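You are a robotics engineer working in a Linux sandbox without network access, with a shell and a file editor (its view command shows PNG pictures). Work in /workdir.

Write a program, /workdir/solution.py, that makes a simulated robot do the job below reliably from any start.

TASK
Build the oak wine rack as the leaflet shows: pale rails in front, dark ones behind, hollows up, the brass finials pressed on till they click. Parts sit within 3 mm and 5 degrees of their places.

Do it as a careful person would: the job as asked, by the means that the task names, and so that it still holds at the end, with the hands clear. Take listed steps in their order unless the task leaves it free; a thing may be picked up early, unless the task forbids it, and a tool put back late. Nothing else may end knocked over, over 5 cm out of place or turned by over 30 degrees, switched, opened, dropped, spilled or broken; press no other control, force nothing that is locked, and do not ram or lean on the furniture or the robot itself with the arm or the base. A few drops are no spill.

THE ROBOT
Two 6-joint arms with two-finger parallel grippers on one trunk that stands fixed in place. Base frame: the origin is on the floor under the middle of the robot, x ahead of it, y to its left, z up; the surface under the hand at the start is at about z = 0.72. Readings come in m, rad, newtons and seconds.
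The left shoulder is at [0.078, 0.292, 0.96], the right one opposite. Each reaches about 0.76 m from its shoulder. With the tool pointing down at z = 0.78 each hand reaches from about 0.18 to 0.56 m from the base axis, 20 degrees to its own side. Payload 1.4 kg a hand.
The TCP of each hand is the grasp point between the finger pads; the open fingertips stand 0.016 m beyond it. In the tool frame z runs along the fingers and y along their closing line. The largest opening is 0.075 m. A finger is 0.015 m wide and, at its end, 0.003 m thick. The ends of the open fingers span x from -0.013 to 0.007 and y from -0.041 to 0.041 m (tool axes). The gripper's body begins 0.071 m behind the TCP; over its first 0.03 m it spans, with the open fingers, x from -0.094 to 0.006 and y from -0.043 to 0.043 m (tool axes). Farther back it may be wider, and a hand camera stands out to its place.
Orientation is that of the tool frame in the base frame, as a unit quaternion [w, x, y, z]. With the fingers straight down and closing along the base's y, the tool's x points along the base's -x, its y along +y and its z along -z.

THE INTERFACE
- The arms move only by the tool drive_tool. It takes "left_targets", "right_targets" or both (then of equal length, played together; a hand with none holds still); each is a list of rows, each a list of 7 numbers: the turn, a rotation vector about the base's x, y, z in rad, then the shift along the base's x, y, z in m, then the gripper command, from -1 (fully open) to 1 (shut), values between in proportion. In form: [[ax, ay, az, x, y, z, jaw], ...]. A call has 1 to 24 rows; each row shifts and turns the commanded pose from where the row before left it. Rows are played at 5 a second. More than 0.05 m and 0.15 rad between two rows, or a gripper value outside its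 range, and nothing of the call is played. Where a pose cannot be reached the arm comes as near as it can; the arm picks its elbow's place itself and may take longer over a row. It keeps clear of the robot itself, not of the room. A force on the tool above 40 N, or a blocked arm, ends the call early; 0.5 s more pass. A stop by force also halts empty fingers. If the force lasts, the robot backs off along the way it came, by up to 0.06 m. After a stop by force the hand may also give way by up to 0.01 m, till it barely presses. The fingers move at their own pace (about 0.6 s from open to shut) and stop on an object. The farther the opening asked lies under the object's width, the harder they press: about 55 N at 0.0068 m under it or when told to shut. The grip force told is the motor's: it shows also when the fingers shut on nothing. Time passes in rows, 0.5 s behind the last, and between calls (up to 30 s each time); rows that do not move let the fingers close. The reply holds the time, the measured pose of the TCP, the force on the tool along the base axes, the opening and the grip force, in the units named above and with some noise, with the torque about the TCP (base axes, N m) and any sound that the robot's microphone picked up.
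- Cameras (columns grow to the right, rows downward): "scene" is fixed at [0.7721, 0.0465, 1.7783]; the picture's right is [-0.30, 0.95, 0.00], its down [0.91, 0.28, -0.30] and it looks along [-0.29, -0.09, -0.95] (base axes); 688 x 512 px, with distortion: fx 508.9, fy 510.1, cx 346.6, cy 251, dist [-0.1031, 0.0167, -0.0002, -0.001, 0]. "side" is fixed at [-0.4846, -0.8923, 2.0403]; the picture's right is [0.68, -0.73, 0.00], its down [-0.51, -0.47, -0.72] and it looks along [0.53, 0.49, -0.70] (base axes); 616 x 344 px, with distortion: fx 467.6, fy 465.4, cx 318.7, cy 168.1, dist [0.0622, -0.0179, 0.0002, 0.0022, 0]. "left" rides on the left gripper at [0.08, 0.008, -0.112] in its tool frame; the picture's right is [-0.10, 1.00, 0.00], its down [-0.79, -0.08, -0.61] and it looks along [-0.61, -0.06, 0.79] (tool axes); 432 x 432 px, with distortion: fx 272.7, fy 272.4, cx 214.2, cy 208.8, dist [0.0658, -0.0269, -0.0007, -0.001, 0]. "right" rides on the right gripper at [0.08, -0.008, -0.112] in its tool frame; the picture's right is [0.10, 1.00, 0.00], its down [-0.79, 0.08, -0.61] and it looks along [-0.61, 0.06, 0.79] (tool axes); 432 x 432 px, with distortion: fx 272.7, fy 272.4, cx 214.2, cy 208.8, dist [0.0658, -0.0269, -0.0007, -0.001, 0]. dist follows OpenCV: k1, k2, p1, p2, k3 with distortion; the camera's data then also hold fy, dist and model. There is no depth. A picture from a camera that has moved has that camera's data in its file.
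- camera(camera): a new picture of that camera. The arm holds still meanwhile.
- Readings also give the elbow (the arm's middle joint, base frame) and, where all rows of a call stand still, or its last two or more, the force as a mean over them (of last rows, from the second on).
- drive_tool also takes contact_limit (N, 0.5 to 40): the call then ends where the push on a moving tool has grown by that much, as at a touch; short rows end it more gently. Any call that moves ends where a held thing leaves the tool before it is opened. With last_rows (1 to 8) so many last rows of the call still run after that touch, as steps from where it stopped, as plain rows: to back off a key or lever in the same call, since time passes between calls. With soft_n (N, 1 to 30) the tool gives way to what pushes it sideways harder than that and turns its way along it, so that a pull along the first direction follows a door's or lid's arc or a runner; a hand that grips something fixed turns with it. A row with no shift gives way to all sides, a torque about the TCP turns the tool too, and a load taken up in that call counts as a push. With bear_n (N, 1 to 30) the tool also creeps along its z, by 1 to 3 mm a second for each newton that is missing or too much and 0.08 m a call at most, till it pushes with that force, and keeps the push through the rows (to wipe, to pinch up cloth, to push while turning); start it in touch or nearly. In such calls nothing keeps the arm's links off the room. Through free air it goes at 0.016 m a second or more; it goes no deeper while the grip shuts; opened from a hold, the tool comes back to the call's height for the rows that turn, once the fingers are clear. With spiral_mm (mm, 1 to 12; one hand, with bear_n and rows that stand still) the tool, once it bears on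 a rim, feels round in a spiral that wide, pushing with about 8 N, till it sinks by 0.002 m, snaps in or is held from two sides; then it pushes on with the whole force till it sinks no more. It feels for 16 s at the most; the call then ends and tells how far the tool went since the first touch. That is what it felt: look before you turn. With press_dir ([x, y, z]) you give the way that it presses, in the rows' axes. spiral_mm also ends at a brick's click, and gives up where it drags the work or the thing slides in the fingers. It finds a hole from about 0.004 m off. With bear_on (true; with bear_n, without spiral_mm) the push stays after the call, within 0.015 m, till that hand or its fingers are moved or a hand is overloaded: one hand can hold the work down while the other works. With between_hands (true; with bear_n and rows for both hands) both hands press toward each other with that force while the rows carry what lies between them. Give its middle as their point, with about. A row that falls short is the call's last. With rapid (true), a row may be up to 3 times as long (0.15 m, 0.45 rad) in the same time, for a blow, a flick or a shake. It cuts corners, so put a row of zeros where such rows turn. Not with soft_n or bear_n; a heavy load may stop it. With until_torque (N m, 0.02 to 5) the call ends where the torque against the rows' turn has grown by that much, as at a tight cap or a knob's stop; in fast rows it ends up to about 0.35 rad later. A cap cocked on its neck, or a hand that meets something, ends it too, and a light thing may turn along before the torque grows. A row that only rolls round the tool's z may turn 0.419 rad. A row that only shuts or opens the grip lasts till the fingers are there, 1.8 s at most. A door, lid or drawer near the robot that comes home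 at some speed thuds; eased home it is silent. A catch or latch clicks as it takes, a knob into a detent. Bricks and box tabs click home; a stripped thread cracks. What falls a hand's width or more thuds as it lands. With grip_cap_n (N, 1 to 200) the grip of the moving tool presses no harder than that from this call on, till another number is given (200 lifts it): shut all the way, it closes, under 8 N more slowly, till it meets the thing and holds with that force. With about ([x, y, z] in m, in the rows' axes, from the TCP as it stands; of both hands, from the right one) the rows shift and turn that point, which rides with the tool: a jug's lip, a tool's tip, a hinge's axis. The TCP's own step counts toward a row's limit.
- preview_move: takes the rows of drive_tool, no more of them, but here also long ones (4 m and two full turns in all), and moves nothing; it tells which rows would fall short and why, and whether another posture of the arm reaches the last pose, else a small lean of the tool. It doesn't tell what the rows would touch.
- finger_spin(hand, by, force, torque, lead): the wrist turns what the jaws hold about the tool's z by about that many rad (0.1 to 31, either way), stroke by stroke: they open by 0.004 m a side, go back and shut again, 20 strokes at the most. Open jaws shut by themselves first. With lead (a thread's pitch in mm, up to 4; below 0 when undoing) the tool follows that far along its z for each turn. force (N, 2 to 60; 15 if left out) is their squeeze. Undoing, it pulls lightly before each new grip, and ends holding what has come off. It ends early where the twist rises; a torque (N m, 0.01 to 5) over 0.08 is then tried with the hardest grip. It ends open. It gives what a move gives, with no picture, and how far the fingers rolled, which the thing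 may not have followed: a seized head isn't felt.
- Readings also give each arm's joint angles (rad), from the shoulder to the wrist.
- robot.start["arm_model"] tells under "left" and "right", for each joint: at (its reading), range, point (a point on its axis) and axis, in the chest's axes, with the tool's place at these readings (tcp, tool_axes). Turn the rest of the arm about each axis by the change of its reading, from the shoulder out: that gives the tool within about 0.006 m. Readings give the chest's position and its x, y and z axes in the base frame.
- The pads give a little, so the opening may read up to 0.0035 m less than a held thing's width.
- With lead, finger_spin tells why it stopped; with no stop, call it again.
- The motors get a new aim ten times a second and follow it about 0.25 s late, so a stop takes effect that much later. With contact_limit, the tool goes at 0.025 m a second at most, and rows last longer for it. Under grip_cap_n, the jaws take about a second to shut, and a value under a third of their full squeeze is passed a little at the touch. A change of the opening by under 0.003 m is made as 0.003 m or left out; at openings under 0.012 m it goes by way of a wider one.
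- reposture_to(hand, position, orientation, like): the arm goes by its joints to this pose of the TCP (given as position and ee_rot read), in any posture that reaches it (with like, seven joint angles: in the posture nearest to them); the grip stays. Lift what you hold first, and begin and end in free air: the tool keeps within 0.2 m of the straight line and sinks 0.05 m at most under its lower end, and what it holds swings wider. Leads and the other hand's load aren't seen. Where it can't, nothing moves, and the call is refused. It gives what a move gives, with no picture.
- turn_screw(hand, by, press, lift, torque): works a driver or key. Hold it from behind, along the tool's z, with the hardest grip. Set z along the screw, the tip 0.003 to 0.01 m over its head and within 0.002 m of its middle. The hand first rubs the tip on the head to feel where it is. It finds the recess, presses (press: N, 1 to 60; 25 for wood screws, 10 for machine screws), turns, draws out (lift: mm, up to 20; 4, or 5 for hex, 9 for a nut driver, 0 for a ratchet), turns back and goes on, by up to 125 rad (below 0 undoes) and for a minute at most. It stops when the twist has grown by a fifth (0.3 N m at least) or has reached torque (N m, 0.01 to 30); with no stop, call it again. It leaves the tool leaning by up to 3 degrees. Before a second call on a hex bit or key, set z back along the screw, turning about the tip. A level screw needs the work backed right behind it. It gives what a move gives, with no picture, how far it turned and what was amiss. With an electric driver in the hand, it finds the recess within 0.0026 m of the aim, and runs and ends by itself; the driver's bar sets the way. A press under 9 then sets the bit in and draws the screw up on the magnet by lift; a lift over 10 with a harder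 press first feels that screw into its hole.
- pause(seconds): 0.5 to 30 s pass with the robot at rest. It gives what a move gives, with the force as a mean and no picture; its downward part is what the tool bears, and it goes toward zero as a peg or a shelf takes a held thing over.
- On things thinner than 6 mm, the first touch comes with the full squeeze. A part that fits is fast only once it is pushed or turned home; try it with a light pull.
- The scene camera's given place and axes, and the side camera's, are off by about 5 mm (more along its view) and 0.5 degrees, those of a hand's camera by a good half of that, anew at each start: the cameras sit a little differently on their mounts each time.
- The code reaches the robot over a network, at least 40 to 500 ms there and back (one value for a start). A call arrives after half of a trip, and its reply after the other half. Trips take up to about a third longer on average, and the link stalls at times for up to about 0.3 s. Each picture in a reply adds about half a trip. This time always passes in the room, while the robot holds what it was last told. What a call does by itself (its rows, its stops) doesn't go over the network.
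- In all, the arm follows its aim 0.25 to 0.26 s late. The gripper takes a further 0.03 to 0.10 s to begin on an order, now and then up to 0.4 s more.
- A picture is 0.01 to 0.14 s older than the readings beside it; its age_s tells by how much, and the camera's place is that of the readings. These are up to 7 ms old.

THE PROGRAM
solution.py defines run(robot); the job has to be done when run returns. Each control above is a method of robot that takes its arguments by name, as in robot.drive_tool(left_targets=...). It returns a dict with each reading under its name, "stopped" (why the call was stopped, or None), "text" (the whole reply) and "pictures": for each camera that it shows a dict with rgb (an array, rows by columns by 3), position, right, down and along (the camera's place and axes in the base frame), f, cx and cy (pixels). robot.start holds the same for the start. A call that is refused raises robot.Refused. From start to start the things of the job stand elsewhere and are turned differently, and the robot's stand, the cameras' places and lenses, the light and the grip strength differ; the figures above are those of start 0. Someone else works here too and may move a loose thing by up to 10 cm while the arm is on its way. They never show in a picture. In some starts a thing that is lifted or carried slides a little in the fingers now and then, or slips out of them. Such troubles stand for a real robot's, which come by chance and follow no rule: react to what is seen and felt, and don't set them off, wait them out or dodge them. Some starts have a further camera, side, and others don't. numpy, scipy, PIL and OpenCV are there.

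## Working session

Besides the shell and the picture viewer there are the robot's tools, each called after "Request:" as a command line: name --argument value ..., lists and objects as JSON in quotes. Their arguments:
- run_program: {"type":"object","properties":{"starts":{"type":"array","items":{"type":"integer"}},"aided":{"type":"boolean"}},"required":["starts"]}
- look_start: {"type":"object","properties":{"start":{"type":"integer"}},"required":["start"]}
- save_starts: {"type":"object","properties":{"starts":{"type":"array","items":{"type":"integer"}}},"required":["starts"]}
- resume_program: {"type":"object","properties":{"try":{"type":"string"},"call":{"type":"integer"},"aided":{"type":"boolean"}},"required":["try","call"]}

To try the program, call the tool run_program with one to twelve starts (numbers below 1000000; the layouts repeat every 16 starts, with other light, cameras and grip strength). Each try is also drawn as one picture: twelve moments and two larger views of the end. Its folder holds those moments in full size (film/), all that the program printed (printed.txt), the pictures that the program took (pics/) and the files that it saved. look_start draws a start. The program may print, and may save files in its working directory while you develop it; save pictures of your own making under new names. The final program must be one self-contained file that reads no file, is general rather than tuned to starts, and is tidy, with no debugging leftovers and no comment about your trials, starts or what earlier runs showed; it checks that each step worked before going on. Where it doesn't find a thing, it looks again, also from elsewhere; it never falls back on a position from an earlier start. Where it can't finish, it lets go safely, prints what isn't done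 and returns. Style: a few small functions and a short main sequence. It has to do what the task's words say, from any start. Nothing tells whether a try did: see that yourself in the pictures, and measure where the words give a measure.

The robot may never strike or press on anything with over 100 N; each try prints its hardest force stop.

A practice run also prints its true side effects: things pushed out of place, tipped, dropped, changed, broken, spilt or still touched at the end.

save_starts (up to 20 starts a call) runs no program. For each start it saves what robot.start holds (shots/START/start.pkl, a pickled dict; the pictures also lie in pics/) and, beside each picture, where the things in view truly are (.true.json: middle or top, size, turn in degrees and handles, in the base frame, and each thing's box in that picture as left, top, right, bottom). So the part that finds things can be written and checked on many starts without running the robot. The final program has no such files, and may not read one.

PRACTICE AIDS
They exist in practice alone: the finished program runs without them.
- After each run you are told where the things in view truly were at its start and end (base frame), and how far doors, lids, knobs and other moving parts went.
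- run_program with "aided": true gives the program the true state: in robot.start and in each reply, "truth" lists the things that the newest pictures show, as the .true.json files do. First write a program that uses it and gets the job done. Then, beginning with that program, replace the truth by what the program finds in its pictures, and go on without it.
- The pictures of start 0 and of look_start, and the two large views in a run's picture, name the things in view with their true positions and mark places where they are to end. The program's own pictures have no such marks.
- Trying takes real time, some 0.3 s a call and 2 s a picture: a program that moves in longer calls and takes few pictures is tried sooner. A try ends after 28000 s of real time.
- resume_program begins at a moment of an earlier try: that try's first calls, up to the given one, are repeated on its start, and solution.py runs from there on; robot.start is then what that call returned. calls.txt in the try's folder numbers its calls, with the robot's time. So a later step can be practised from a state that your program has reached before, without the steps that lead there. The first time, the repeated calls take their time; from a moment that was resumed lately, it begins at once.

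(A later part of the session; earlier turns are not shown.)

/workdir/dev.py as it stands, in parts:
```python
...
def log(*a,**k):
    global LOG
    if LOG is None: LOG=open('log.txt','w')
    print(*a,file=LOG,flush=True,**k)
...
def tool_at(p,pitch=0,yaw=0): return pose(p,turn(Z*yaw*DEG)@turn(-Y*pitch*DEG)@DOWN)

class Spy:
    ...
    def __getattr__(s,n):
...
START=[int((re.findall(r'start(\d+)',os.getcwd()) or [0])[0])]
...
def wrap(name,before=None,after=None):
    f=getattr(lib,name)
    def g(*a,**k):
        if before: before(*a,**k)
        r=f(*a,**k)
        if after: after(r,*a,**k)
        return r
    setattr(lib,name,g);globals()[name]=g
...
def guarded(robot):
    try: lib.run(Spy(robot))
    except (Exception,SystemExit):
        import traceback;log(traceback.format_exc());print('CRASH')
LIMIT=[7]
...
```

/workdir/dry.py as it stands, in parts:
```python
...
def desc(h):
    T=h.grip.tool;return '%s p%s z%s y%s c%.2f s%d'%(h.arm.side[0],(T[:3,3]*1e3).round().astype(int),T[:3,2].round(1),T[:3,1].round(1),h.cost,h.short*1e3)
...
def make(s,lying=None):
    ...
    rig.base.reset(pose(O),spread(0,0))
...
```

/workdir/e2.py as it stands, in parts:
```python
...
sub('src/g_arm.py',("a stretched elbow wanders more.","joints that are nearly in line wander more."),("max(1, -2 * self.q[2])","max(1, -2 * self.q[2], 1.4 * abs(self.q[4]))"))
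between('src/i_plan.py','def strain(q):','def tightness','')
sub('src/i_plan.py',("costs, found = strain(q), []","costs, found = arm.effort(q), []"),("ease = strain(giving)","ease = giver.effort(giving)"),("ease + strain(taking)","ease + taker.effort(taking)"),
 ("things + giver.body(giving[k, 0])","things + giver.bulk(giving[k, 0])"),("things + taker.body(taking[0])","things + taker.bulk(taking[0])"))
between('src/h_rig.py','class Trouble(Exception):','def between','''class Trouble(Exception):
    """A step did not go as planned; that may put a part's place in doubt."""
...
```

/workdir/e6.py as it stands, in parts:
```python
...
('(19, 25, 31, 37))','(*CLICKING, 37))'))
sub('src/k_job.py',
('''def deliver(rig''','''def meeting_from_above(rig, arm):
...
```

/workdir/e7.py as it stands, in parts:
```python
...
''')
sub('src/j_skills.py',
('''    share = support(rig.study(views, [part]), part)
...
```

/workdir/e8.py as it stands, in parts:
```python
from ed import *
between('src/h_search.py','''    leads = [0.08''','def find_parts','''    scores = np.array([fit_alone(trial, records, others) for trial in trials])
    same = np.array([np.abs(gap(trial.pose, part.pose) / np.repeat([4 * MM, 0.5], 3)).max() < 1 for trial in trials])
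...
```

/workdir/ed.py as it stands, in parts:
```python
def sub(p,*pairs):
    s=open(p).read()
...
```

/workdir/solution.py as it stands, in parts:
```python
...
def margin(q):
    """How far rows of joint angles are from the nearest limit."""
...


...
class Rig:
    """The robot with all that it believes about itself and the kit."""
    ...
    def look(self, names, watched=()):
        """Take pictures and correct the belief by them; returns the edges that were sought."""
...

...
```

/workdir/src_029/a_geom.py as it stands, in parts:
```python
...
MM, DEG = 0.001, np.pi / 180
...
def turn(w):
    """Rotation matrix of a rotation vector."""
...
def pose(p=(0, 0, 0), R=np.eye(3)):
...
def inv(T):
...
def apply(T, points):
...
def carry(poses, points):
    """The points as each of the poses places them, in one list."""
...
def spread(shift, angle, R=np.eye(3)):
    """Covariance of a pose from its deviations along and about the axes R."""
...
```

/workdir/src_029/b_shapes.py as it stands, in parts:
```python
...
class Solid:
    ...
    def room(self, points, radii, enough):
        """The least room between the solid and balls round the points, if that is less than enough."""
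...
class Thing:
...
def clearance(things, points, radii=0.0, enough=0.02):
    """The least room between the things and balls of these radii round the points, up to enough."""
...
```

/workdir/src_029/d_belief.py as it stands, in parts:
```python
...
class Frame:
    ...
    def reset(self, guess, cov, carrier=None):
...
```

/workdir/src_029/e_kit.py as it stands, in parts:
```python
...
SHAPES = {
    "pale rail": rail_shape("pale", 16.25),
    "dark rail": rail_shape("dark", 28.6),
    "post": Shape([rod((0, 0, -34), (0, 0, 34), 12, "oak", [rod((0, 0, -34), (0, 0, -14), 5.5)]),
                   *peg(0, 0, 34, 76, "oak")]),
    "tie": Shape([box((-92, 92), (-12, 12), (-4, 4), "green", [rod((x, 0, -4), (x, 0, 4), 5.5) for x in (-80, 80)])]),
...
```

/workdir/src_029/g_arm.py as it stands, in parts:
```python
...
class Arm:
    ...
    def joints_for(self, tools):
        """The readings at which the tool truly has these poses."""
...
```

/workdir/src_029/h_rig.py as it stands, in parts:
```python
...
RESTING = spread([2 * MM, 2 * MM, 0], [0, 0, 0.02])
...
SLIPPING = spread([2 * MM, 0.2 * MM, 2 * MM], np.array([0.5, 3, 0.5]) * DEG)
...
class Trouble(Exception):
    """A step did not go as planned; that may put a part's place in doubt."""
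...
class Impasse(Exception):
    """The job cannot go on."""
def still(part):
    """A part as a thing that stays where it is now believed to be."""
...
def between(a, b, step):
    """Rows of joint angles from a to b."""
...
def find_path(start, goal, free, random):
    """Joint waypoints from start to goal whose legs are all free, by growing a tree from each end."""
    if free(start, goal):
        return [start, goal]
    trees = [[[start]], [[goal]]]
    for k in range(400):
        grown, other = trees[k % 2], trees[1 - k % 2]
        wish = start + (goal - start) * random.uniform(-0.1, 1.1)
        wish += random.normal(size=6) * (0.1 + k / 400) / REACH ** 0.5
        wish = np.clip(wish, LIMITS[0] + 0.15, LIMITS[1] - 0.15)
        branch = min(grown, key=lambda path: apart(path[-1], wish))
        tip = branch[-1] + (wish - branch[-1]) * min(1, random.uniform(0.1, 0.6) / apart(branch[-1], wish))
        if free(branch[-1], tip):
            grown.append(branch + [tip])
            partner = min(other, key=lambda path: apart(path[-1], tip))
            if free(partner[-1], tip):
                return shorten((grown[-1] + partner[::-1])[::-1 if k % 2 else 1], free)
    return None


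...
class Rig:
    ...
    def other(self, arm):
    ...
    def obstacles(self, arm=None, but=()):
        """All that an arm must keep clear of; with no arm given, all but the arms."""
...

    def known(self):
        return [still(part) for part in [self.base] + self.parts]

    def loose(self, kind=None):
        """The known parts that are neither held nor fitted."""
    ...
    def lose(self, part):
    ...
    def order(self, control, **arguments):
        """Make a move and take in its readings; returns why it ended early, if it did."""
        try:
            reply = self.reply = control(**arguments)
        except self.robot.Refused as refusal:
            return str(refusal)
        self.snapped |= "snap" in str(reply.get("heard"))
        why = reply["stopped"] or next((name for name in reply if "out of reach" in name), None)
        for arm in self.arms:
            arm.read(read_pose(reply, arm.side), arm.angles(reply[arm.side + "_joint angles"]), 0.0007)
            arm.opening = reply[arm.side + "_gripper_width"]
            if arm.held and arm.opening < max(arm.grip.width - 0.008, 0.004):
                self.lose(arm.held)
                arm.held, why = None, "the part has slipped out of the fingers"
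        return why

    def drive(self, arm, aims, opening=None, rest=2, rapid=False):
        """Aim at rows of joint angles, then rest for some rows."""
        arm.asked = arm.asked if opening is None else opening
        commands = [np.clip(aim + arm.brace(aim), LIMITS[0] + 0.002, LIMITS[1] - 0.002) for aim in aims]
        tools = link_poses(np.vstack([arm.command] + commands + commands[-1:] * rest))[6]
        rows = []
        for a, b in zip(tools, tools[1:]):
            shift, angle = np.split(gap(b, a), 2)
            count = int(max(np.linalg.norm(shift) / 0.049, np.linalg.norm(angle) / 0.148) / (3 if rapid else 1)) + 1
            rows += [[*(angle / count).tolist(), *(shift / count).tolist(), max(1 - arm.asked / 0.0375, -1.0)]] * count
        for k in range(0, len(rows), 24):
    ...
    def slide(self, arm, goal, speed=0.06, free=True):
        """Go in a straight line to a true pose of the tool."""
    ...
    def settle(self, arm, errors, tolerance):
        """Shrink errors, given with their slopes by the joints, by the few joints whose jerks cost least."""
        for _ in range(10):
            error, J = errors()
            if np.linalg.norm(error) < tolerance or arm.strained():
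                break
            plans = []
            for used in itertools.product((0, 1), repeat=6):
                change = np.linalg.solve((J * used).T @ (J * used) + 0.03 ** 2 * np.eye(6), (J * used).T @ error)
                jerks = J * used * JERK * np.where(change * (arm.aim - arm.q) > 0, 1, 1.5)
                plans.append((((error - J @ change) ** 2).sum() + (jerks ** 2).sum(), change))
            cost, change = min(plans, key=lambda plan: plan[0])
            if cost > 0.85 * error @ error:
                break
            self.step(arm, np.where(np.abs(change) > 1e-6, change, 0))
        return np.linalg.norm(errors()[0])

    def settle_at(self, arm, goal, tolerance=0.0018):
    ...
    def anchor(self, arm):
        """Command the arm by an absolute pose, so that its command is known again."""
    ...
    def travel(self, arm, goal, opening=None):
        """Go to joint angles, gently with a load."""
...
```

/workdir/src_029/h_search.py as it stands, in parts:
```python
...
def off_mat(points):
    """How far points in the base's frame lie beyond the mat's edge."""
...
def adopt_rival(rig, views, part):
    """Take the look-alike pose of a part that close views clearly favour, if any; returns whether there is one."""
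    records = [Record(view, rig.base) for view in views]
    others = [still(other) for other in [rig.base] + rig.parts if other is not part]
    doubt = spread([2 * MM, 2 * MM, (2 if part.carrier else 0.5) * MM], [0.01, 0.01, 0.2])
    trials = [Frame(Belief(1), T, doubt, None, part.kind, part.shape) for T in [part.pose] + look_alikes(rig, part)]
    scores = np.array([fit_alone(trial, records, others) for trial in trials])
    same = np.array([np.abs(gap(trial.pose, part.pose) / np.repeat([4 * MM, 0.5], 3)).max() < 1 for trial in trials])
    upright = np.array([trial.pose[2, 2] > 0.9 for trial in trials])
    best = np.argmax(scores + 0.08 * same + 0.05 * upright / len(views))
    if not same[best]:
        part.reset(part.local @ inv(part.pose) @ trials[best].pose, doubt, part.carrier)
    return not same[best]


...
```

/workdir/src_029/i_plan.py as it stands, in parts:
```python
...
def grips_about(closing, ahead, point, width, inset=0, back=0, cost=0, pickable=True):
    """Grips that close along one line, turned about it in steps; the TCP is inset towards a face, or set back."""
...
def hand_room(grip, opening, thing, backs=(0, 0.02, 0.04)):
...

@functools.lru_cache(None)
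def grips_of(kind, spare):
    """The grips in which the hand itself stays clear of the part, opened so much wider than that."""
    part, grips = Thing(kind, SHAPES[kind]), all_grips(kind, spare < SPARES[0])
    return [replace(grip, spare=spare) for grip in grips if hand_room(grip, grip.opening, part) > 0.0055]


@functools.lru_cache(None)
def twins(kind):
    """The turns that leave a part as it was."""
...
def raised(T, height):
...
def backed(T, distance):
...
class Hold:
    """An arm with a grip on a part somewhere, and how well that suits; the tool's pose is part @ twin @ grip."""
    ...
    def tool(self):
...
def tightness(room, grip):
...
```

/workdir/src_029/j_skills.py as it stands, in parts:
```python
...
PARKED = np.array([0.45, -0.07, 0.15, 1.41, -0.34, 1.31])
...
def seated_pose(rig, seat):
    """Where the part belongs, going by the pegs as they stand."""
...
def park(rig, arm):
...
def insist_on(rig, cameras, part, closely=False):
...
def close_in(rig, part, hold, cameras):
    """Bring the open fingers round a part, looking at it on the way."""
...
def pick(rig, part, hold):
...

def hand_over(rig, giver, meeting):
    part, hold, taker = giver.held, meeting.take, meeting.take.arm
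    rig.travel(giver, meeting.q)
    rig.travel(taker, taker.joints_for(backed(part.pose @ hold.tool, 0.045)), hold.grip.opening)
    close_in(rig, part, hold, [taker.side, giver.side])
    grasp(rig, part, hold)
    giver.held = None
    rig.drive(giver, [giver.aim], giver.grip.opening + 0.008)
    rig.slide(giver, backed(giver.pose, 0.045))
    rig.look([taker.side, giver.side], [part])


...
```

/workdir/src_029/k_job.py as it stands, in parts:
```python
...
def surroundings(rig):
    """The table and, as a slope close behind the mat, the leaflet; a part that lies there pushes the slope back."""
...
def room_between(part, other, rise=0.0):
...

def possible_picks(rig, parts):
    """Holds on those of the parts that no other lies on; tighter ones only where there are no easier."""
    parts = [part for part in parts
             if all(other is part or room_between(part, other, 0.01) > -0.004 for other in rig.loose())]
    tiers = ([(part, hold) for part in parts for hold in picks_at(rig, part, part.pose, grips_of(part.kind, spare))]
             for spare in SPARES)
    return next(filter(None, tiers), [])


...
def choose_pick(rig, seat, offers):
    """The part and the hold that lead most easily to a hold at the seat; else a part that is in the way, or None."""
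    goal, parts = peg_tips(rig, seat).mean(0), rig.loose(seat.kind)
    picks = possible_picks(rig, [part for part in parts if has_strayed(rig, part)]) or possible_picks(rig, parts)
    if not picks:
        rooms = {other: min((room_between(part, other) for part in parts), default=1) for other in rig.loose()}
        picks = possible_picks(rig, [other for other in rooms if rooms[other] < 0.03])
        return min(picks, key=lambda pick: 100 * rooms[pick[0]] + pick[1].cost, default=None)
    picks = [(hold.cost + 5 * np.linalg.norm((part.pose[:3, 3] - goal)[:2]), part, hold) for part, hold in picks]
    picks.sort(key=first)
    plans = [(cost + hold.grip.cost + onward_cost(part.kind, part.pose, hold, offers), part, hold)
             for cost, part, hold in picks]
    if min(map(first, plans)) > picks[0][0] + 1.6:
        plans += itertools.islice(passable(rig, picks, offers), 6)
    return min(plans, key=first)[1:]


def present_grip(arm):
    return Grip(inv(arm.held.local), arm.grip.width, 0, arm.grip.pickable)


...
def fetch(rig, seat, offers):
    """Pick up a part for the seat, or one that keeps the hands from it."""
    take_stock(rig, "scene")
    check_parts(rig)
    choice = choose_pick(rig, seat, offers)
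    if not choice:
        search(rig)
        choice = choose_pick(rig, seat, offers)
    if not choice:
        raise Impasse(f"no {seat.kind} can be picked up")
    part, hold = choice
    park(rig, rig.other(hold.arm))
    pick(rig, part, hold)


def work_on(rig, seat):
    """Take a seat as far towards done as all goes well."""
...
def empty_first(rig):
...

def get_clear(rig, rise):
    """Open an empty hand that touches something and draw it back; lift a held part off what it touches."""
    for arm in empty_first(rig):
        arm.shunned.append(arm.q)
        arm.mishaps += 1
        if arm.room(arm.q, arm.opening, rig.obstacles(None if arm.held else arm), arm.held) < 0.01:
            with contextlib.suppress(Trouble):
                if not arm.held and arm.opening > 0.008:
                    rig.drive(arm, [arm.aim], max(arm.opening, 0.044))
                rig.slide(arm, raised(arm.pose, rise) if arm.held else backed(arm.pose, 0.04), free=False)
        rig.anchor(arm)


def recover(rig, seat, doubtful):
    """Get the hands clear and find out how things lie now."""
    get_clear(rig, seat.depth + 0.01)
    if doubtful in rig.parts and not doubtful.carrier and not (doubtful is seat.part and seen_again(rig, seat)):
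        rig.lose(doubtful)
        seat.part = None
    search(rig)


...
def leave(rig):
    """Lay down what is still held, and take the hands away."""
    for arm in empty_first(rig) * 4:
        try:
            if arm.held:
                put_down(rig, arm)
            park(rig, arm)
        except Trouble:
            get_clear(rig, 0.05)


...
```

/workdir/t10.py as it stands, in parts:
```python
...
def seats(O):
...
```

```bash
cd /workdir && cat > e9.py <<'E'
from ed import *
sub('src/h_rig.py',('''            if arm.held and arm.opening < max(arm.grip.width - 0.008, 0.004):
                self.lose(arm.held)
                arm.held, why = None, "the part has slipped out of the fingers"
        return why
''','''            if arm.held and arm.opening < max(arm.grip.width - 0.008, 0.004):
                why = self.slipped(arm)
        return why

    def slipped(self, arm):
        """Take in that the fingers have closed farther: the part is gone, or a post is caught by its thin end."""
        part = arm.held
        if part.kind == "post" and 0.006 < arm.opening < 0.011:
            part.reset(part.local @ pose(Z * (inv(part.local)[2, 3] - part.shape.bounds[-1, 2])), 4 * SLIPPING, arm)
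            arm.grip = replace(arm.grip, width=10 * MM)
            return "the post has slid down in the fingers"
        self.lose(part)
        arm.held = None
        return "the part has slipped out of the fingers"
'''))
sub('src/i_plan.py',('''@functools.lru_cache(None)
def twins(kind):''','''@functools.lru_cache(None)
def pushing_grips(kind):
    """Poses of the shut fingertips just beyond a rail's end."""
    grips = [grip for closing, ahead in ((Y, Z), (Z, Y)) for grip in grips_about(closing, ahead, (138, 0, 0), 0, back=16)]
    return [replace(grip, spare=0) for grip in grips if 0.003 < hand_room(grip, 0, Thing(kind, SHAPES[kind])) < 0.01]


@functools.lru_cache(None)
def twins(kind):'''))
sub('src/k_job.py',('''def present_grip(arm):''','''def ways_to_push(rig, part):
    """Holds from which a rail can be pushed lengthwise, each with its cost and the pose that the rail gets to."""
    things, grips = rig.obstacles(but=[part]), pushing_grips(part.kind)
    for arm, twin, distance in itertools.product(rig.arms, twins(part.kind), (0.035, 0.05, 0.065)):
        places = np.array([part.pose @ pose(-twin[:3, 0] * share * distance) for share in (0, 0.5, 1)])
        if clearance(things, carry(raised(places, 0.003), part.shape.skin)) > -0.004:
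            tools = places @ twin @ np.array([grip.tool for grip in grips])[:, None]
            q = arm.joints_for(np.concatenate([tools, backed(tools, 0.045)], 1))
            for grip, rows, effort in zip(grips, q, arm.effort(q)):
                if effort < np.inf and (room := arm.room(rows, 0, things)) > 0.002:
                    cost = effort + tightness(room, grip) + (grip.tool[0, 0] > 0) - 40 * distance
                    yield cost, part, Hold(arm, grip, twin, cost), places[-1]


def make_room(rig, kind):
    """Push a rail that lies too close to another lengthwise, so that an end stands out."""
    ways = [way for part in rig.loose(kind) if "rail" in kind for way in ways_to_push(rig, part)]
    if not ways:
        raise Impasse(f"no {kind} can be picked up")
    _, part, hold, goal = min(ways, key=first)
    park(rig, rig.other(hold.arm))
    push_along(rig, part, hold, goal)
    raise Trouble(f"the {kind} had to be pushed clear", part)


def present_grip(arm):'''),
('''    if not choice:
        raise Impasse(f"no {seat.kind} can be picked up")
    part, hold = choice
''','''    part, hold = choice or make_room(rig, seat.kind)
'''))
between('src/k_job.py','def get_clear(','def recover(','''def get_clear(rig):
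    """Open an empty hand that touches something and draw it back; lift a held part off what it touches."""
    for arm in empty_first(rig):
        arm.shunned.append(arm.q)
        arm.mishaps += 1
        for _ in range(3 if arm.held else 1):
            if arm.room(arm.q, arm.opening, rig.obstacles(None if arm.held else arm), arm.held) < 0.01:
                with contextlib.suppress(Trouble):
                    if not arm.held and arm.opening > 0.008:
                        rig.drive(arm, [arm.aim], max(arm.opening, 0.044))
                    rig.slide(arm, raised(arm.pose, 0.028) if arm.held else backed(arm.pose, 0.04), free=False)
        rig.anchor(arm)


''')
sub('src/k_job.py',('get_clear(rig, seat.depth + 0.01)','get_clear(rig)'),('get_clear(rig, 0.05)','get_clear(rig)'),('for _ in range(10):\n        try:\n            work_on','for _ in range(14):\n        try:\n            work_on'))
sub('src/j_skills.py',('''def hand_over(''','''def push_along(rig, part, hold, goal):
    """Push a part over the mat to a pose with the shut fingertips."""
    arm, shift = hold.arm, goal @ inv(part.pose)
    rig.travel(arm, arm.joints_for(backed(part.pose @ hold.tool, 0.045)), 0.0)
    close_in(rig, part, hold, [arm.side])
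    part.reset(shift @ part.pose, RESTING)
    rig.slide(arm, part.pose @ hold.tool, 0.03, free=False)
    rig.slide(arm, backed(part.pose @ hold.tool, 0.045), free=False)


def hand_over('''))
E
python3 e9.py && cat > t62.py <<'E'
# bunched rails: can the planner get one out?
import dry
from dry import *
lib.search=lambda rig:None
lib.check_parts=lambda rig:rig.unchecked.clear()
def rel(rig,T): return '%s yaw%.0f'%((apply(inv(rig.base.pose),T[:3,3])*1e3).round().astype(int)[:2],np.arctan2(T[1,0],T[0,0])/DEG)
_pa=lib.push_along
def pa(rig,part,hold,goal): dry.INFO.append('PUSH '+desc(hold)+' '+rel(rig,part.pose)+'->'+rel(rig,goal));_pa(rig,part,hold,goal)
lib.push_along=pa
def case(seed):
    R=np.random.default_rng(seed);s=int(R.integers(16)) if seed else 14
    rig,O=make(s);dry.INFO=[]
    i=int(R.choice([0,1,6,7])) if seed else 7;seat=rig.seats[i]
    for x in rig.seats[:i]:
        p=rig.loose(x.kind)[0];p.reset(seated_pose(rig,x),spread(0,0));x.part=p;x.done=True
    for a in rig.arms: a.q=a.aim=PARKED*[a.sign,1,1,1,a.sign,a.sign]
    P=rig.loose(seat.kind);sg=1 if 'pale' in seat.kind else -1
    while True:
        T0=pose(O+[R.uniform(-.04,0),sg*R.uniform(.15,.3),.012],turn(Z*R.normal()*0.15))
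        Ts=[T0@pose([R.normal()*.007,sg*k*(.024+abs(R.normal())*.002),0],turn(X*np.pi/2*(R.uniform()<.2))) for k in range(len(P))]
        if not seed: Ts=[pose([.411,.185,.75],turn(Z*15*DEG)),pose([.398,.207,.75],turn(Z*15*DEG))];break
        if all(clearance(rig.obstacles(but=P),apply(raised(T,0.002),P[0].shape.skin))>0 for T in Ts): break
    for p,T in zip(P,Ts): p.reset(T,spread(0,0))
    rig.fixtures[-1]=lib.surroundings(rig);head='%d L%d seat%d %s'%(seed,s,i,' '.join(rel(rig,T) for T in Ts));t0=time.time()
    for k in range(8):
        rig.snapped=False
        try: work_on(rig,seat)
        except Trouble as t: dry.INFO.append('TROUBLE '+str(t)[:30]*('pushed' not in str(t)));rig.fixtures[-1]=lib.surroundings(rig)
        except Impasse as t: dry.INFO.append('TROUBLE '+str(t));break
        if seat.part: break
    info=[x for x in dry.INFO if isinstance(x,str) and x[0] in 'GP' or 'TROUBLE' in str(x)]
    print('ok  ' if seat.part else 'FAIL',head,*[x if x[:4] in('PUSH','TROU') else x[:14] for x in info if x!='TROUBLE '],'%.0fs'%(time.time()-t0),sep=' | ',flush=True)
if __name__=='__main__':
    print(len(pushing_grips('pale rail')))
    for seed in map(int,sys.argv[1:]): case(seed)
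E
(timeout 560 python3 t62.py 0 1 2 3 4 5 > /tmp/d1.txt 2>&1 &) ; timeout 560 python3 t62.py 6 7 8 9 10 11 > /tmp/d2.txt 2>&1; sleep 15; cat /tmp/d1.txt /tmp/d2.txt | cut -c1-420
```

```text
64
ok   | 0 L14 seat7 [ -9 175] yaw15 [-22 197] yaw15 | G r p[25  0  8 | PUTDOWN | PUSH l p[136   0  16] z[ 0.1  0.  -1. ] y[0. 1. 0.] c-2.04 s0 [-22 197] yaw15->[-85 180] yaw15 | G l p[90  0  9 | P c0.05 s0 J3  | 20s
FAIL | 1 L7 seat6 [   4 -173] yaw-11 [  -3 -197] yaw-11 | G l p[25  0 -8 | PUTDOWN | TROUBLE no dark rail can be picked up | 14s
ok   | 2 L13 seat1 [ -9 213] yaw-1 [-19 239] yaw-1 [-10 263] yaw-1 | G r p[25  0 -8 | PUTDOWN | G l p[ 0  0 11 | PUTDOWN | PUSH l p[144   0  15] z[-0.4  0.  -0.9] y[-0. -1. -0.] c-0.35 s0 [ -9 213] yaw-1->[ 26 213] yaw-1 | G l p[-113     | P c0.15 s0 J3  | 41s
FAIL | 3 L12 seat0 [ -13 -261] yaw-3 [ -19 -285] yaw-3 [ -16 -311] yaw-3 | G r p[ 0  0 22 | PUTDOWN | G r p[ 0  0 22 | PUTDOWN | G r p[ 0  0 22 | PUTDOWN | G r p[ 0  0 22 | PUTDOWN | G r p[ 0  0 22 | PUTDOWN | G r p[ 0  0 22 | PUTDOWN | G r p[ 0  0 22 | PUTDOWN | G r p[ 0  0 22 | PUTDOWN | 90s
64
FAIL | 6 L7 seat6 [ -19 -206] yaw-1 [ -16 -230] yaw-1 | G l p[25  0 -8 | PUTDOWN | TROUBLE no dark rail can be picked up | 15s
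FAIL | 7 L15 seat6 [  -7 -266] yaw-8 [   2 -292] yaw-8 | G r p[ 0  0 22 | PUTDOWN | TROUBLE no dark rail can be picked up | 14s
ok   | 8 L11 seat1 [-17 199] yaw-3 [  7 223] yaw-3 [  7 246] yaw-3 | G l p[113   0  | P c0.80 s30 J3 | 9s
ok   | 9 L6 seat7 [-21 241] yaw6 [-29 265] yaw6 | G l p[ 0  0 11 | PUTDOWN | G r p[25  0 -8 | PUTDOWN | PUSH l p[144   0  15] z[-0.4  0.  -0.9] y[-0. -1. -0.] c-0.82 s0 [-29 265] yaw6->[ 21 270] yaw6 | G l p[-113     | P c0.40 s0 J3  | 37s
ok   | 10 L12 seat7 [-33 274] yaw2 [-27 299] yaw2 | G l p[ 0  0 11 | PUTDOWN | G l p[ 0  0 11 | PUTDOWN | G l p[ 0  0 11 | PUTDOWN | PUSH l p[136   0  16] z[ 0.1  0.  -1. ] y[0. 1. 0.] c6.33 s0 [-33 274] yaw2->[-98 272] yaw2 | G l p[90  0  9 | P c0.06 s0 J3  | 57s
FAIL | 11 L2 seat0 [ -22 -240] yaw-4 [ -22 -266] yaw-4 [ -13 -289] yaw-4 | G r p[25  0  8 | PUTDOWN | G r p[25  0  8 | PUTDOWN | G r p[25  0  8 | PUTDOWN | G r p[25  0  8 | PUTDOWN | G r p[25  0  8 | PUTDOWN | G r p[25  0  8 | PUTDOWN | G r p[25  0  8 | PUTDOWN | G r p[25  0  8 | PUTDOWN | 63s
```

```bash
cd /workdir && cat > e10.py <<'E'
from ed import *
sub('src/k_job.py',('''    """The part and the hold that lead most easily to a hold at the seat; else a part that is in the way, or None."""''','''    """The part and the hold that lead most easily to a hold at the seat, or None."""'''),
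('''        rooms = {other: min((room_between(part, other) for part in parts), default=1) for other in rig.loose()}
        picks = possible_picks(rig, [other for other in rooms if rooms[other] < 0.03])
        return min(picks, key=lambda pick: 100 * rooms[pick[0]] + pick[1].cost, default=None)
''','''        return None
'''),
('''        choice = choose_pick(rig, seat, offers)
    part, hold = choice or make_room(rig, seat.kind)
''','''        choice = choose_pick(rig, seat, offers) or make_room(rig, seat.kind)
    part, hold = choice
'''),
('''def possible_picks(rig, parts):
    """Holds on those of the parts that no other lies on; tighter ones only where there are no easier."""
    parts = [part for part in parts
             if all(other is part or room_between(part, other, 0.01) > -0.004 for other in rig.loose())]
''','''def uncovered(rig, part):
    return all(other is part or room_between(part, other, 0.01) > -0.004 for other in rig.loose())


def possible_picks(rig, parts):
    """Holds on those of the parts that no other lies on; tighter ones only where there are no easier."""
    parts = [part for part in parts if uncovered(rig, part)]
'''))
between('src/k_job.py','def ways_to_push(','def present_grip(','''def ways_to_push(rig, part):
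    """Holds from which a rail can be pushed lengthwise, each with its cost and the pose that the rail gets to."""
    things, grips = rig.obstacles(but=[part]), pushing_grips(part.kind)
    for arm, twin, distance in itertools.product(rig.arms, twins(part.kind), (0.035, 0.05, 0.065)):
        places = np.array([part.pose @ pose(-twin[:3, 0] * share * distance) for share in (0, 0.5, 1)])
        swept = carry(raised(places, 0.002), part.shape.skin)
        overhang = off_mat(apply(inv(rig.base.pose), swept)).max()
        if overhang < 0.06 and clearance(rig.known(but=[part]), swept) > -0.004:
            tools = places @ twin @ np.array([grip.tool for grip in grips])[:, None]
            q = arm.joints_for(np.concatenate([tools, backed(tools, 0.045)], 1))
            for grip, rows, effort in zip(grips, q, arm.effort(q)):
                if effort < np.inf and (room := arm.room(rows, 0, things)) > 0.002:
                    cost = effort + tightness(room, grip) + (grip.tool[0, 0] > 0) + 20 * overhang - 30 * distance
                    yield cost, part, Hold(arm, grip, twin, cost), places[-1]


def make_room(rig, kind):
    """Push a rail lengthwise so that an end stands out; else choose a pick that takes a neighbour out of the way."""
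    parts = rig.loose(kind)
    if ways := [way for part in parts if "rail" in kind and uncovered(rig, part) for way in ways_to_push(rig, part)]:
        _, part, hold, goal = min(ways, key=first)
        push_along(rig, part, hold, goal)
        raise Trouble(f"a {kind} had to be pushed clear", part)
    rooms = {other: min((room_between(part, other) for part in parts), default=1) for other in rig.loose()}
    if picks := possible_picks(rig, [other for other in rooms if rooms[other] < 0.03]):
        return min(picks, key=lambda pick: 100 * rooms[pick[0]] + pick[1].cost)
    raise Impasse(f"no {kind} can be picked up")


''')
sub('src/h_rig.py',('''    def known(self):
        return [still(part) for part in [self.base] + self.parts]''','''    def known(self, but=()):
        return [still(part) for part in [self.base] + self.parts if part not in but]'''))
sub('src/h_search.py',('''    others = [still(other) for other in [rig.base] + rig.parts if other is not part]
''','''    others = rig.known(but=[part])
'''))
E
python3 e10.py; pkill -f t62.py; (timeout 560 python3 t62.py 0 1 2 3 4 5 12 13 14 > /tmp/d1.txt 2>&1 &) ; timeout 560 python3 t62.py 6 7 8 9 10 11 15 16 17 > /tmp/d2.txt 2>&1; sleep 15; cat /tmp/d1.txt /tmp/d2.txt | cut -c1-330
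```

```text
64
ok   | 0 L14 seat7 [ -9 175] yaw15 [-22 197] yaw15 | PUSH l p[136   0  16] z[ 0.1  0.  -1. ] y[0. 1. 0.] c-1.42 s0 [-22 197] yaw15->[-85 180] yaw15 | G l p[90  0  9 | P c0.05 s0 J3  | 9s
FAIL | 1 L7 seat6 [   4 -173] yaw-11 [  -3 -197] yaw-11 | G l p[25  0 -8 | PUTDOWN | TROUBLE no dark rail can be picked up | 16s
ok   | 2 L13 seat1 [ -9 213] yaw-1 [-19 239] yaw-1 [-10 263] yaw-1 | PUSH l p[144   0  15] z[-0.4  0.  -0.9] y[-0. -1. -0.] c0.47 s0 [ -9 213] yaw-1->[ 41 213] yaw-1 | G l p[90  0  9 | P c0.45 s0 J3  | 8s
FAIL | 3 L12 seat0 [ -13 -261] yaw-3 [ -19 -285] yaw-3 [ -16 -311] yaw-3 | G r p[ 0  0 22 | PUTDOWN | G r p[ 0  0 22 | PUTDOWN | G r p[ 0  0 22 | PUTDOWN | G r p[ 0  0 22 | PUTDOWN | G r p[ 0  0 22 | PUTDOWN | G r p[ 0  0 22 | PUTDOWN | G r p[ 0  0 22 | PUTDOWN | G r p[ 0  0 22 | PUTDOWN | 115s
ok   | 4 L11 seat7 [-31 295] yaw6 [-21 324] yaw6 | PUSH l p[148   0  13] z[-0.6  0.  -0.8] y[-0. -1. -0.] c-0.00 s0 [-31 295] yaw6->[ 34 302] yaw6 | G l p[90  0  9 | PUTDOWN | G l p[0 0 9] z | P c0.13 s0 J3  | 13s
64
FAIL | 6 L7 seat6 [ -19 -206] yaw-1 [ -16 -230] yaw-1 | G l p[25  0 -8 | PUTDOWN | TROUBLE no dark rail can be picked up | 16s
FAIL | 7 L15 seat6 [  -7 -266] yaw-8 [   2 -292] yaw-8 | G r p[ 0  0 22 | PUTDOWN | TROUBLE no dark rail can be picked up | 14s
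ok   | 8 L11 seat1 [-17 199] yaw-3 [  7 223] yaw-3 [  7 246] yaw-3 | G l p[113   0  | P c0.80 s30 J3 | 9s
ok   | 9 L6 seat7 [-21 241] yaw6 [-29 265] yaw6 | PUSH l p[144   0  15] z[-0.4  0.  -0.9] y[-0. -1. -0.] c0.11 s0 [-21 241] yaw6->[ 44 248] yaw6 | G l p[90  0  9 | P c0.06 s0 J3  | 6s
ok   | 10 L12 seat7 [-33 274] yaw2 [-27 299] yaw2 | PUSH l p[136   0  16] z[ 0.1  0.  -1. ] y[0. 1. 0.] c7.25 s0 [-33 274] yaw2->[-98 272] yaw2 | G l p[-113     | P c0.15 s0 J3  | 7s
ok   | 11 L2 seat0 [ -22 -240] yaw-4 [ -22 -266] yaw-4 [ -13 -289] yaw-4 | PUSH r p[144   0  15] z[-0.4  0.  -0.9] y[-0. -1. -0.] c0.33 s0 [ -13 -289] yaw-4->[  52 -294] yaw-4 | PUSH r p[144 -15   0] z[-0.4  0.9  0. ] y[-0. -0. -1.] c0.35 s0 [ -22 -240] yaw-4->[  43 -245] yaw-4 | G r p[90  0  9 | G l p[ 0 -4  4 | P c0.73 s30 J3 
FAIL | 15 L14 seat6 [  -5 -202] yaw-8 [  -6 -229] yaw-8 | G l p[0 0 8] z | PUTDOWN | TROUBLE no dark rail can be picked up | 15s
ok   | 16 L8 seat6 [ -39 -254] yaw1 [ -28 -279] yaw1 | PUSH r p[144   0  15] z[-0.4  0.  -0.9] y[-0. -1. -0.] c0.48 s0 [ -28 -279] yaw1->[  37 -278] yaw1 | G r p[90  0  9 | G l p[90  0  9 | P c0.40 s0 J3  | 9s
FAIL | 17 L11 seat7 [-47 236] yaw-11 [-35 259] yaw-11 | PUSH l p[144   0  15] z[-0.4  0.  -0.9] y[-0. -1. -0.] c-0.05 s0 [-47 236] yaw-11->[ 17 224] yaw-11 | G l p[90  0  9 | PUTDOWN | G l p[90  0  9 | PUTDOWN | G l p[90  0  9 | PUTDOWN | G l p[90  0  9 | PUTDOWN | G l p[90  0  9 | PUTDOWN | G l p[90  0  9 | PUTDOWN | G l p[90  
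```

```bash
cd /workdir && cat /tmp/d1.txt | tail -n +7 | cut -c1-330; pkill -f t62.py; cat > t63.py <<'E'
import t62
from t62 import *
_w=lib.ways_to_push
def w(rig,part):
    things, grips = rig.obstacles(but=[part]), pushing_grips(part.kind)
    for arm, twin, distance in itertools.product(rig.arms, twins(part.kind), (0.035,)):
        places = np.array([part.pose @ pose(-twin[:3, 0] * share * distance) for share in (0, 0.5, 1)])
        swept = carry(raised(places, 0.002), part.shape.skin)
        overhang = off_mat(apply(inv(rig.base.pose), swept)).max()
        tools = places @ twin @ np.array([grip.tool for grip in grips])[:, None]
        q = arm.joints_for(np.concatenate([tools, backed(tools, 0.045)], 1));e=arm.effort(q)
        print(arm.side,twin[0,0].round(),'over %.0f clear %.1f'%(overhang*1e3,clearance(rig.known(but=[part]), swept)*1e3),[(tuple(tools[k,0,:3,2].round(1).tolist()),round(float(e[k]),1),round(arm.room(q[k],0,things)*1e3)) for k in np.argsort(e)[:5] if e[k]<np.inf])
    return _w(rig,part)
lib.ways_to_push=w
def mr(rig,kind):
    for p in rig.loose(kind): list(w(rig,p))
    raise Impasse('x')
lib.make_room=mr
print([(g.tool[:3,2].round(1).tolist(),g.tool[0,0].round(1)) for g in pushing_grips('pale rail') if abs(g.tool[1,2])<.01 and g.tool[2,2]<0])
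for s in (6,7,15): case(s)
E
python3 t63.py 2>&1 | sed 's/np.float64//g' | cut -c1-330
```

```text
FAIL | 5 L10 seat7 [  0 228] yaw4 [-15 252] yaw4 | G r p[25  0  8 | PUTDOWN | TROUBLE no pale rail can be picked up | 12s
ok   | 12 L9 seat1 [  9 180] yaw6 [-14 201] yaw6 [ -8 228] yaw6 | G l p[113   0  | P c0.15 s0 J3  | 10s
ok   | 13 L14 seat7 [  3 272] yaw1 [ -6 297] yaw1 | PUSH l p[136   0  16] z[ 0.1  0.  -1. ] y[0. 1. 0.] c-1.48 s0 [ -6 297] yaw1->[-71 296] yaw1 | G l p[90  0  9 | P c0.05 s0 J3  | 6s
ok   | 14 L2 seat7 [-28 256] yaw-25 [-11 277] yaw-25 | G l p[-113     | G r p[90  0  9 | P c0.08 s0 J3  | 5s
[([0.1, 0.0, -1.0], (-1.0)), ([0.0, 0.0, -1.0], (-1.0)), ([-0.1, 0.0, -1.0], (-1.0)), ([-0.3, 0.0, -1.0], (-1.0)), ([-0.4, 0.0, -0.9], (-0.9)), ([-0.4, 0.0, -0.9], (0.9)), ([-0.5, 0.0, -0.9], (-0.9)), ([-0.5, 0.0, -0.9], (0.9)), ([-0.6, 0.0, -0.8], (-0.8)), ([-0.6, 0.0, -0.8], (0.8)), ([-0.7, 0.0, -0.7], (-0.7)), ([-0.7, 0.0, -0
left 1.0 over -14 clear -1.2 []
left -1.0 over 21 clear 0.6 [((0.4, -0.0, -0.9), 0.1, -22), ((0.5, -0.0, -0.9), 0.1, -38), ((0.6, -0.0, -0.8), 0.1, -51), ((0.7, -0.0, -0.7), 0.1, -28), ((0.8, -0.0, -0.6), 0.1, -23)]
right 1.0 over -14 clear -1.2 []
right -1.0 over 21 clear 0.6 [((0.4, -0.0, -0.9), 0.0, -22), ((0.5, -0.0, -0.9), 0.0, -38), ((0.6, -0.0, -0.8), 0.1, -51), ((0.7, -0.0, -0.7), 0.1, -28), ((0.8, -0.0, -0.6), 0.4, -23)]
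left 1.0 over -11 clear -2.0 []
left -1.0 over 24 clear 0.6 [((0.5, -0.0, -0.9), 0.1, -35), ((0.6, -0.0, -0.8), 0.1, -49), ((0.7, -0.0, -0.7), 0.1, -28), ((0.8, -0.0, -0.6), 0.1, -20), ((0.9, -0.0, -0.5), 0.1, -38)]
right 1.0 over -11 clear -2.0 []
right -1.0 over 24 clear 0.6 [((0.4, -0.0, -0.9), 0.0, -20), ((0.5, -0.0, -0.9), 0.0, -35), ((0.6, -0.0, -0.8), 0.1, -49), ((0.7, -0.0, -0.7), 0.4, -28), ((0.8, -0.0, -0.6), 0.8, -20)]
FAIL | 6 L7 seat6 [ -19 -206] yaw-1 [ -16 -230] yaw-1 | TROUBLE x | 5s
left 1.0 over -2 clear 1.0 []
left -1.0 over 33 clear 1.0 [((0.8, -0.6, -0.0), 0.2, -72), ((0.7, -0.7, -0.0), 0.5, -69), ((-0.3, -1.0, 0.0), 0.7, -47), ((0.6, -0.8, -0.0), 0.9, -67)]
right 1.0 over -2 clear 1.0 []
right -1.0 over 33 clear 1.0 [((0.4, -0.1, -0.9), 0.0, -8), ((0.5, -0.1, -0.9), 0.1, -24), ((0.6, -0.1, -0.8), 0.6, -37), ((0.5, -0.9, -0.0), 0.9, -50), ((0.5, 0.9, -0.0), 1.0, -50)]
left 1.0 over 7 clear 1.0 []
left -1.0 over 42 clear 1.0 [((-0.3, -1.0, 0.0), 0.3, -47), ((0.6, -0.8, 0.0), 0.4, -64), ((0.7, -0.7, 0.0), 0.4, -72), ((-0.1, -1.0, 0.0), 0.5, -43), ((0.3, -1.0, 0.0), 0.5, -41)]
right 1.0 over 7 clear 1.0 []
right -1.0 over 42 clear 1.0 [((0.4, -0.1, -0.9), 0.0, 1), ((0.5, -0.1, -0.9), 0.0, -15), ((0.6, -0.1, -0.8), 0.5, -28)]
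FAIL | 7 L15 seat6 [  -7 -266] yaw-8 [   2 -292] yaw-8 | TROUBLE x | 4s
left 1.0 over 1 clear -4.0 []
left -1.0 over 35 clear 2.0 [((0.4, -0.1, -0.9), 0.1, -41), ((0.5, -0.1, -0.9), 0.1, -61), ((0.6, -0.1, -0.8), 0.1, -51), ((0.7, -0.1, -0.7), 0.1, -43), ((0.8, -0.1, -0.6), 0.1, -43)]
right 1.0 over 1 clear -4.0 [((0.1, -0.0, -1.0), 0.1, -7)]
right -1.0 over 35 clear 2.0 [((0.4, -0.1, -0.9), 0.0, -41), ((0.5, -0.1, -0.9), 0.1, -61), ((0.6, -0.1, -0.8), 0.2, -51), ((0.7, -0.1, -0.7), 0.4, -43), ((0.8, -0.1, -0.6), 0.6, -43)]
left 1.0 over -0 clear 0.5 []
left -1.0 over 35 clear 2.0 [((0.6, -0.1, -0.8), 0.1, -51), ((0.7, -0.1, -0.7), 0.1, -43), ((0.8, -0.1, -0.6), 0.1, -43), ((0.9, -0.1, -0.5), 0.1, -61), ((0.5, -0.1, -0.9), 0.8, -61)]
right 1.0 over -0 clear 0.5 [((0.1, -0.0, -1.0), 0.0, -6)]
right -1.0 over 35 clear 2.0 [((0.4, -0.1, -0.9), 0.0, -41), ((0.5, -0.1, -0.9), 0.1, -61), ((0.6, -0.1, -0.8), 0.4, -51), ((0.7, -0.1, -0.7), 0.8, -43)]
FAIL | 15 L14 seat6 [  -5 -202] yaw-8 [  -6 -229] yaw-8 | TROUBLE x | 4s
```

```bash
cd /workdir && cat > e11.py <<'E'
from ed import *
between('src/i_plan.py','def pushing_grips(','@functools.lru_cache(None)\ndef twins','''def pushing_grips(kind):
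    """Poses of the shut fingertips just beyond a rail's end."""
    grips = [replace(grip, spare=0) for closing, ahead in ((X, Z), (Y, Z), (Z, Y)) for x in range(133, 160, 4)
             for grip in grips_about(closing, ahead, (x, 0, 0), 0, back=16)]
    return [grip for grip in grips if 0.003 < hand_room(grip, 0, Thing(kind, SHAPES[kind])) < 0.007]


''')
between('src/j_skills.py','def push_along(','def hand_over(','''def push_along(rig, part, hold, goal):
    """Push a part over the mat to a pose with the shut fingertips."""
    arm, shift = hold.arm, goal @ inv(part.pose)
    park(rig, rig.other(arm))
    rig.travel(arm, arm.joints_for(backed(part.pose @ hold.tool, 0.045)), 0.05)
    insist_on(rig, [arm.side], part, closely=True)
    rig.drive(arm, [arm.aim], 0.0)
    rig.slide(arm, backed(part.pose @ hold.tool, 0.018))
    rig.settle_at(arm, backed(part.pose @ hold.tool, 0.018))
    rig.slide(arm, part.pose @ hold.tool)
    if rig.settle_at(arm, part.pose @ hold.tool) > 0.005:
        raise Trouble(f"the fingers do not get behind the {part.kind}")
    part.reset(shift @ part.pose, RESTING)
    rig.slide(arm, part.pose @ hold.tool, 0.03, free=False)
    rig.slide(arm, backed(arm.pose, 0.045), free=False)


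''')
sub('src/k_job.py',(''' + (grip.tool[0, 0] > 0) + 20''',''' + 20'''))
sub('t62.py',("lib.push_along=pa","lib.push_along=pa\nif 'p' in os.environ.get('V',''):\n    _pd2=lib.put_down\n    def pd(rig,arm,*a): p=arm.held;_pd2(rig,arm,*a);dry.INFO.append('PUSH--down '+rel(rig,p.pose)+' up%.0f'%p.pose[2,2])\n    lib.put_down=pd"))
E
python3 e11.py; export V=p; (timeout 560 python3 t62.py 1 3 5 0 2 18 19 20 > /tmp/d1.txt 2>&1 &) ; timeout 560 python3 t62.py 6 7 15 17 10 21 22 23 > /tmp/d2.txt 2>&1; sleep 15; cat /tmp/d1.txt /tmp/d2.txt | cut -c1-400
```

```text
244
ok   | 1 L7 seat6 [   4 -173] yaw-11 [  -3 -197] yaw-11 | PUSH r p[137  14   0] z[ 0.5 -0.9  0. ] y[-0. -0. -1.] c-1.80 s0 [  -3 -197] yaw-11->[ -67 -184] yaw-11 | G r p[90  0  9 | G l p[90  0  9 | P c0.49 s0 J3  | 13s
ok   | 3 L12 seat0 [ -13 -261] yaw-3 [ -19 -285] yaw-3 [ -16 -311] yaw-3 | PUSH r p[135   0  15] z[ 0.4  0.  -0.9] y[0. 1. 0.] c-1.85 s0 [ -19 -285] yaw-3->[ -84 -281] yaw-3 | G r p[90  0  9 | G l p[90  0  9 | P c0.42 s0 J3  | 18s
ok   | 5 L10 seat7 [  0 228] yaw4 [-15 252] yaw4 | PUSH l p[135   0  15] z[ 0.4  0.  -0.9] y[0. 1. 0.] c-1.91 s0 [-15 252] yaw4->[-80 248] yaw4 | G l p[90  0  9 | P c0.28 s0 J3  | 8s
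ok   | 0 L14 seat7 [ -9 175] yaw15 [-22 197] yaw15 | PUSH l p[135   0  15] z[ 0.4  0.  -0.9] y[0. 1. 0.] c-1.98 s0 [ -9 175] yaw15->[-72 158] yaw15 | G l p[90  0  9 | P c0.05 s0 J3  | 9s
ok   | 2 L13 seat1 [ -9 213] yaw-1 [-19 239] yaw-1 [-10 263] yaw-1 | PUSH l p[137   0  14] z[ 0.5  0.  -0.9] y[0. 1. 0.] c-1.96 s0 [ -9 213] yaw-1->[-74 214] yaw-1 | G l p[-90   0  | P c0.18 s0 J3  | 12s
ok   | 18 L14 seat1 [  3 190] yaw-10 [ -3 218] yaw-10 [ -9 245] yaw-10 | G l p[-113     | P c0.14 s0 J3  | 6s
ok   | 19 L9 seat1 [  2 191] yaw-5 [ -5 217] yaw-5 [ -4 241] yaw-5 | PUSH l p[135   0  15] z[ 0.4  0.  -0.9] y[0. 1. 0.] c-1.79 s0 [ -5 217] yaw-5->[-69 223] yaw-5 | G l p[90  0  9 | P c0.44 s0 J3  | 10s
ok   | 20 L14 seat1 [-15 220] yaw-6 [-13 244] yaw-6 [ -5 274] yaw-6 | PUSH l p[137   0  15] z[ 0.3  0.  -1. ] y[0. 1. 0.] c-1.91 s0 [-13 244] yaw-6->[-78 251] yaw-6 | G l p[90  0  9 | P c0.43 s0 J3  | 10s
244
ok   | 6 L7 seat6 [ -19 -206] yaw-1 [ -16 -230] yaw-1 | PUSH r p[135   0  15] z[ 0.4  0.  -0.9] y[0. 1. 0.] c-1.96 s0 [ -16 -230] yaw-1->[ -81 -229] yaw-1 | G r p[90  0  9 | G l p[90  0  9 | P c0.27 s0 J3  | 13s
ok   | 7 L15 seat6 [  -7 -266] yaw-8 [   2 -292] yaw-8 | PUSH r p[135  15   0] z[ 0.4 -0.9  0. ] y[-0. -0. -1.] c-1.83 s0 [  -7 -266] yaw-8->[ -72 -257] yaw-8 | G r p[-90  13  | G l p[90  0  9 | P c0.10 s0 J3  | 11s
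ok   | 15 L14 seat6 [  -5 -202] yaw-8 [  -6 -229] yaw-8 | PUSH r p[135   0  15] z[ 0.4  0.  -0.9] y[0. 1. 0.] c-1.89 s0 [  -6 -229] yaw-8->[ -70 -220] yaw-8 | G r p[90  0  9 | G l p[90  0  9 | P c0.09 s0 J3  | 14s
ok   | 17 L11 seat7 [-47 236] yaw-11 [-35 259] yaw-11 | PUSH l p[139   0  13] z[ 0.6  0.  -0.8] y[0. 1. 0.] c-1.32 s0 [-47 236] yaw-11->[-110  248] yaw-11 | G l p[90  0  9 | G r p[90  0  9 | P c0.11 s0 J3  | 14s
ok   | 10 L12 seat7 [-33 274] yaw2 [-27 299] yaw2 | PUSH l p[137   0  15] z[ 0.3  0.  -1. ] y[0. 1. 0.] c-1.64 s0 [-33 274] yaw2->[-98 272] yaw2 | G l p[-113     | P c0.15 s0 J3  | 8s
ok   | 21 L4 seat7 [-16 256] yaw14 [-29 278] yaw14 | PUSH l p[135   0  15] z[ 0.4  0.  -0.9] y[0. 1. 0.] c-2.01 s0 [-16 256] yaw14->[-79 240] yaw14 | G l p[90  0  9 | G r p[90  0  9 | P c0.11 s0 J3  | 14s
ok   | 22 L12 seat1 [ -9 255] yaw5 [-17 280] yaw5 [-27 308] yaw5 | PUSH l p[135   0  15] z[ 0.4  0.  -0.9] y[0. 1. 0.] c-1.97 s0 [ -9 255] yaw5->[-73 250] yaw5 | G l p[90  0  9 | P c0.37 s0 J3  | 9s
ok   | 23 L0 seat6 [ -13 -203] yaw-3 [ -30 -227] yaw-3 | G r p[113   0  | G l p[90  0  9 | P c0.10 s0 J3  | 7s
```

```bash
cd /workdir && cat > exp_bunch.py <<'E'
import sys;sys.path.insert(0,'/workdir')
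from dev import *
import dev
LIMIT[0]=25;R=np.random.default_rng(START[0])
def bunch(r,rig):
    for arm in rig.arms:
        park(rig,rig.other(arm));x=-0.02+R.uniform(-0.03,0.02)
        for pitch in (0,10,20,30,40):
            T=[tool_at(apply(rig.base.pose,np.array([x,arm.sign*y,0.028])),pitch) for y in (0.152,0.228+R.uniform(0,0.012))]
            if margin(arm.joints_for(np.array(T+[raised(T[0],0.06)]))).min()>0.1: break
        rig.travel(arm,arm.joints_for(raised(T[0],0.06)),0.0);rig.look([arm.side]);rig.slide(arm,T[0]);rig.slide(arm,T[1],0.04,free=False);rig.slide(arm,raised(pose(-Y*arm.sign*0.005)@arm.pose,0.08))
        try: park(rig,arm)
        except Trouble: pass
    log('- BUNCHED')
wrap('get_bearings',None,bunch)
wrap('push_along',lambda rig,part,hold,goal:log('- PUSH',rel(rig,part.pose),'->',rel(rig,goal),desc(hold)))
S=dict(row=None,n=0)
_f=Rig.follow
def follow(self,arm,path,speed,opening=None):
    S['row']=None
    if arm.held and arm.held.kind=='post' and arm.grip.width>0.02 and speed>0.09 and arm.held.pose[2,2]>0.95 and arm.held.pose[2,3]-self.base.pose[2,3]<0.085 and S['n']<3 and R.uniform()<0.5:
        S.update(row=int(R.integers(3,8)),n=S['n']+1);log('- SLIDE post row',S['row'])
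    try: _f(self,arm,path,speed,opening)
    finally: S['row']=None
Rig.follow=follow
def sliding(s,**k):
    f=s.__getattr__('drive_tool');key=next(x for x in k if x.endswith('targets'));r=S['row'];S['row']=None
    if r is None or r>=len(k[key]): return f(**k)
    f(**{key:k[key][:r]});f(**{key:[[0]*6+[1-0.0275/0.0375]]*2});o=f(**{key:[[0]*6+[1.0]]*3});log('  caught at',o[key[:-8]+'_gripper_width'])
    return f(**{key:k[key][r:]})
Spy.drive_tool=sliding
def stop(rig,seat):
    if seat.kind=='tie': print('got to the ties');raise SystemExit
wrap('work_on',stop)
def run(robot): guarded(robot)
E
cp exp_bunch.py solution.py
```

```text
(no output)
```

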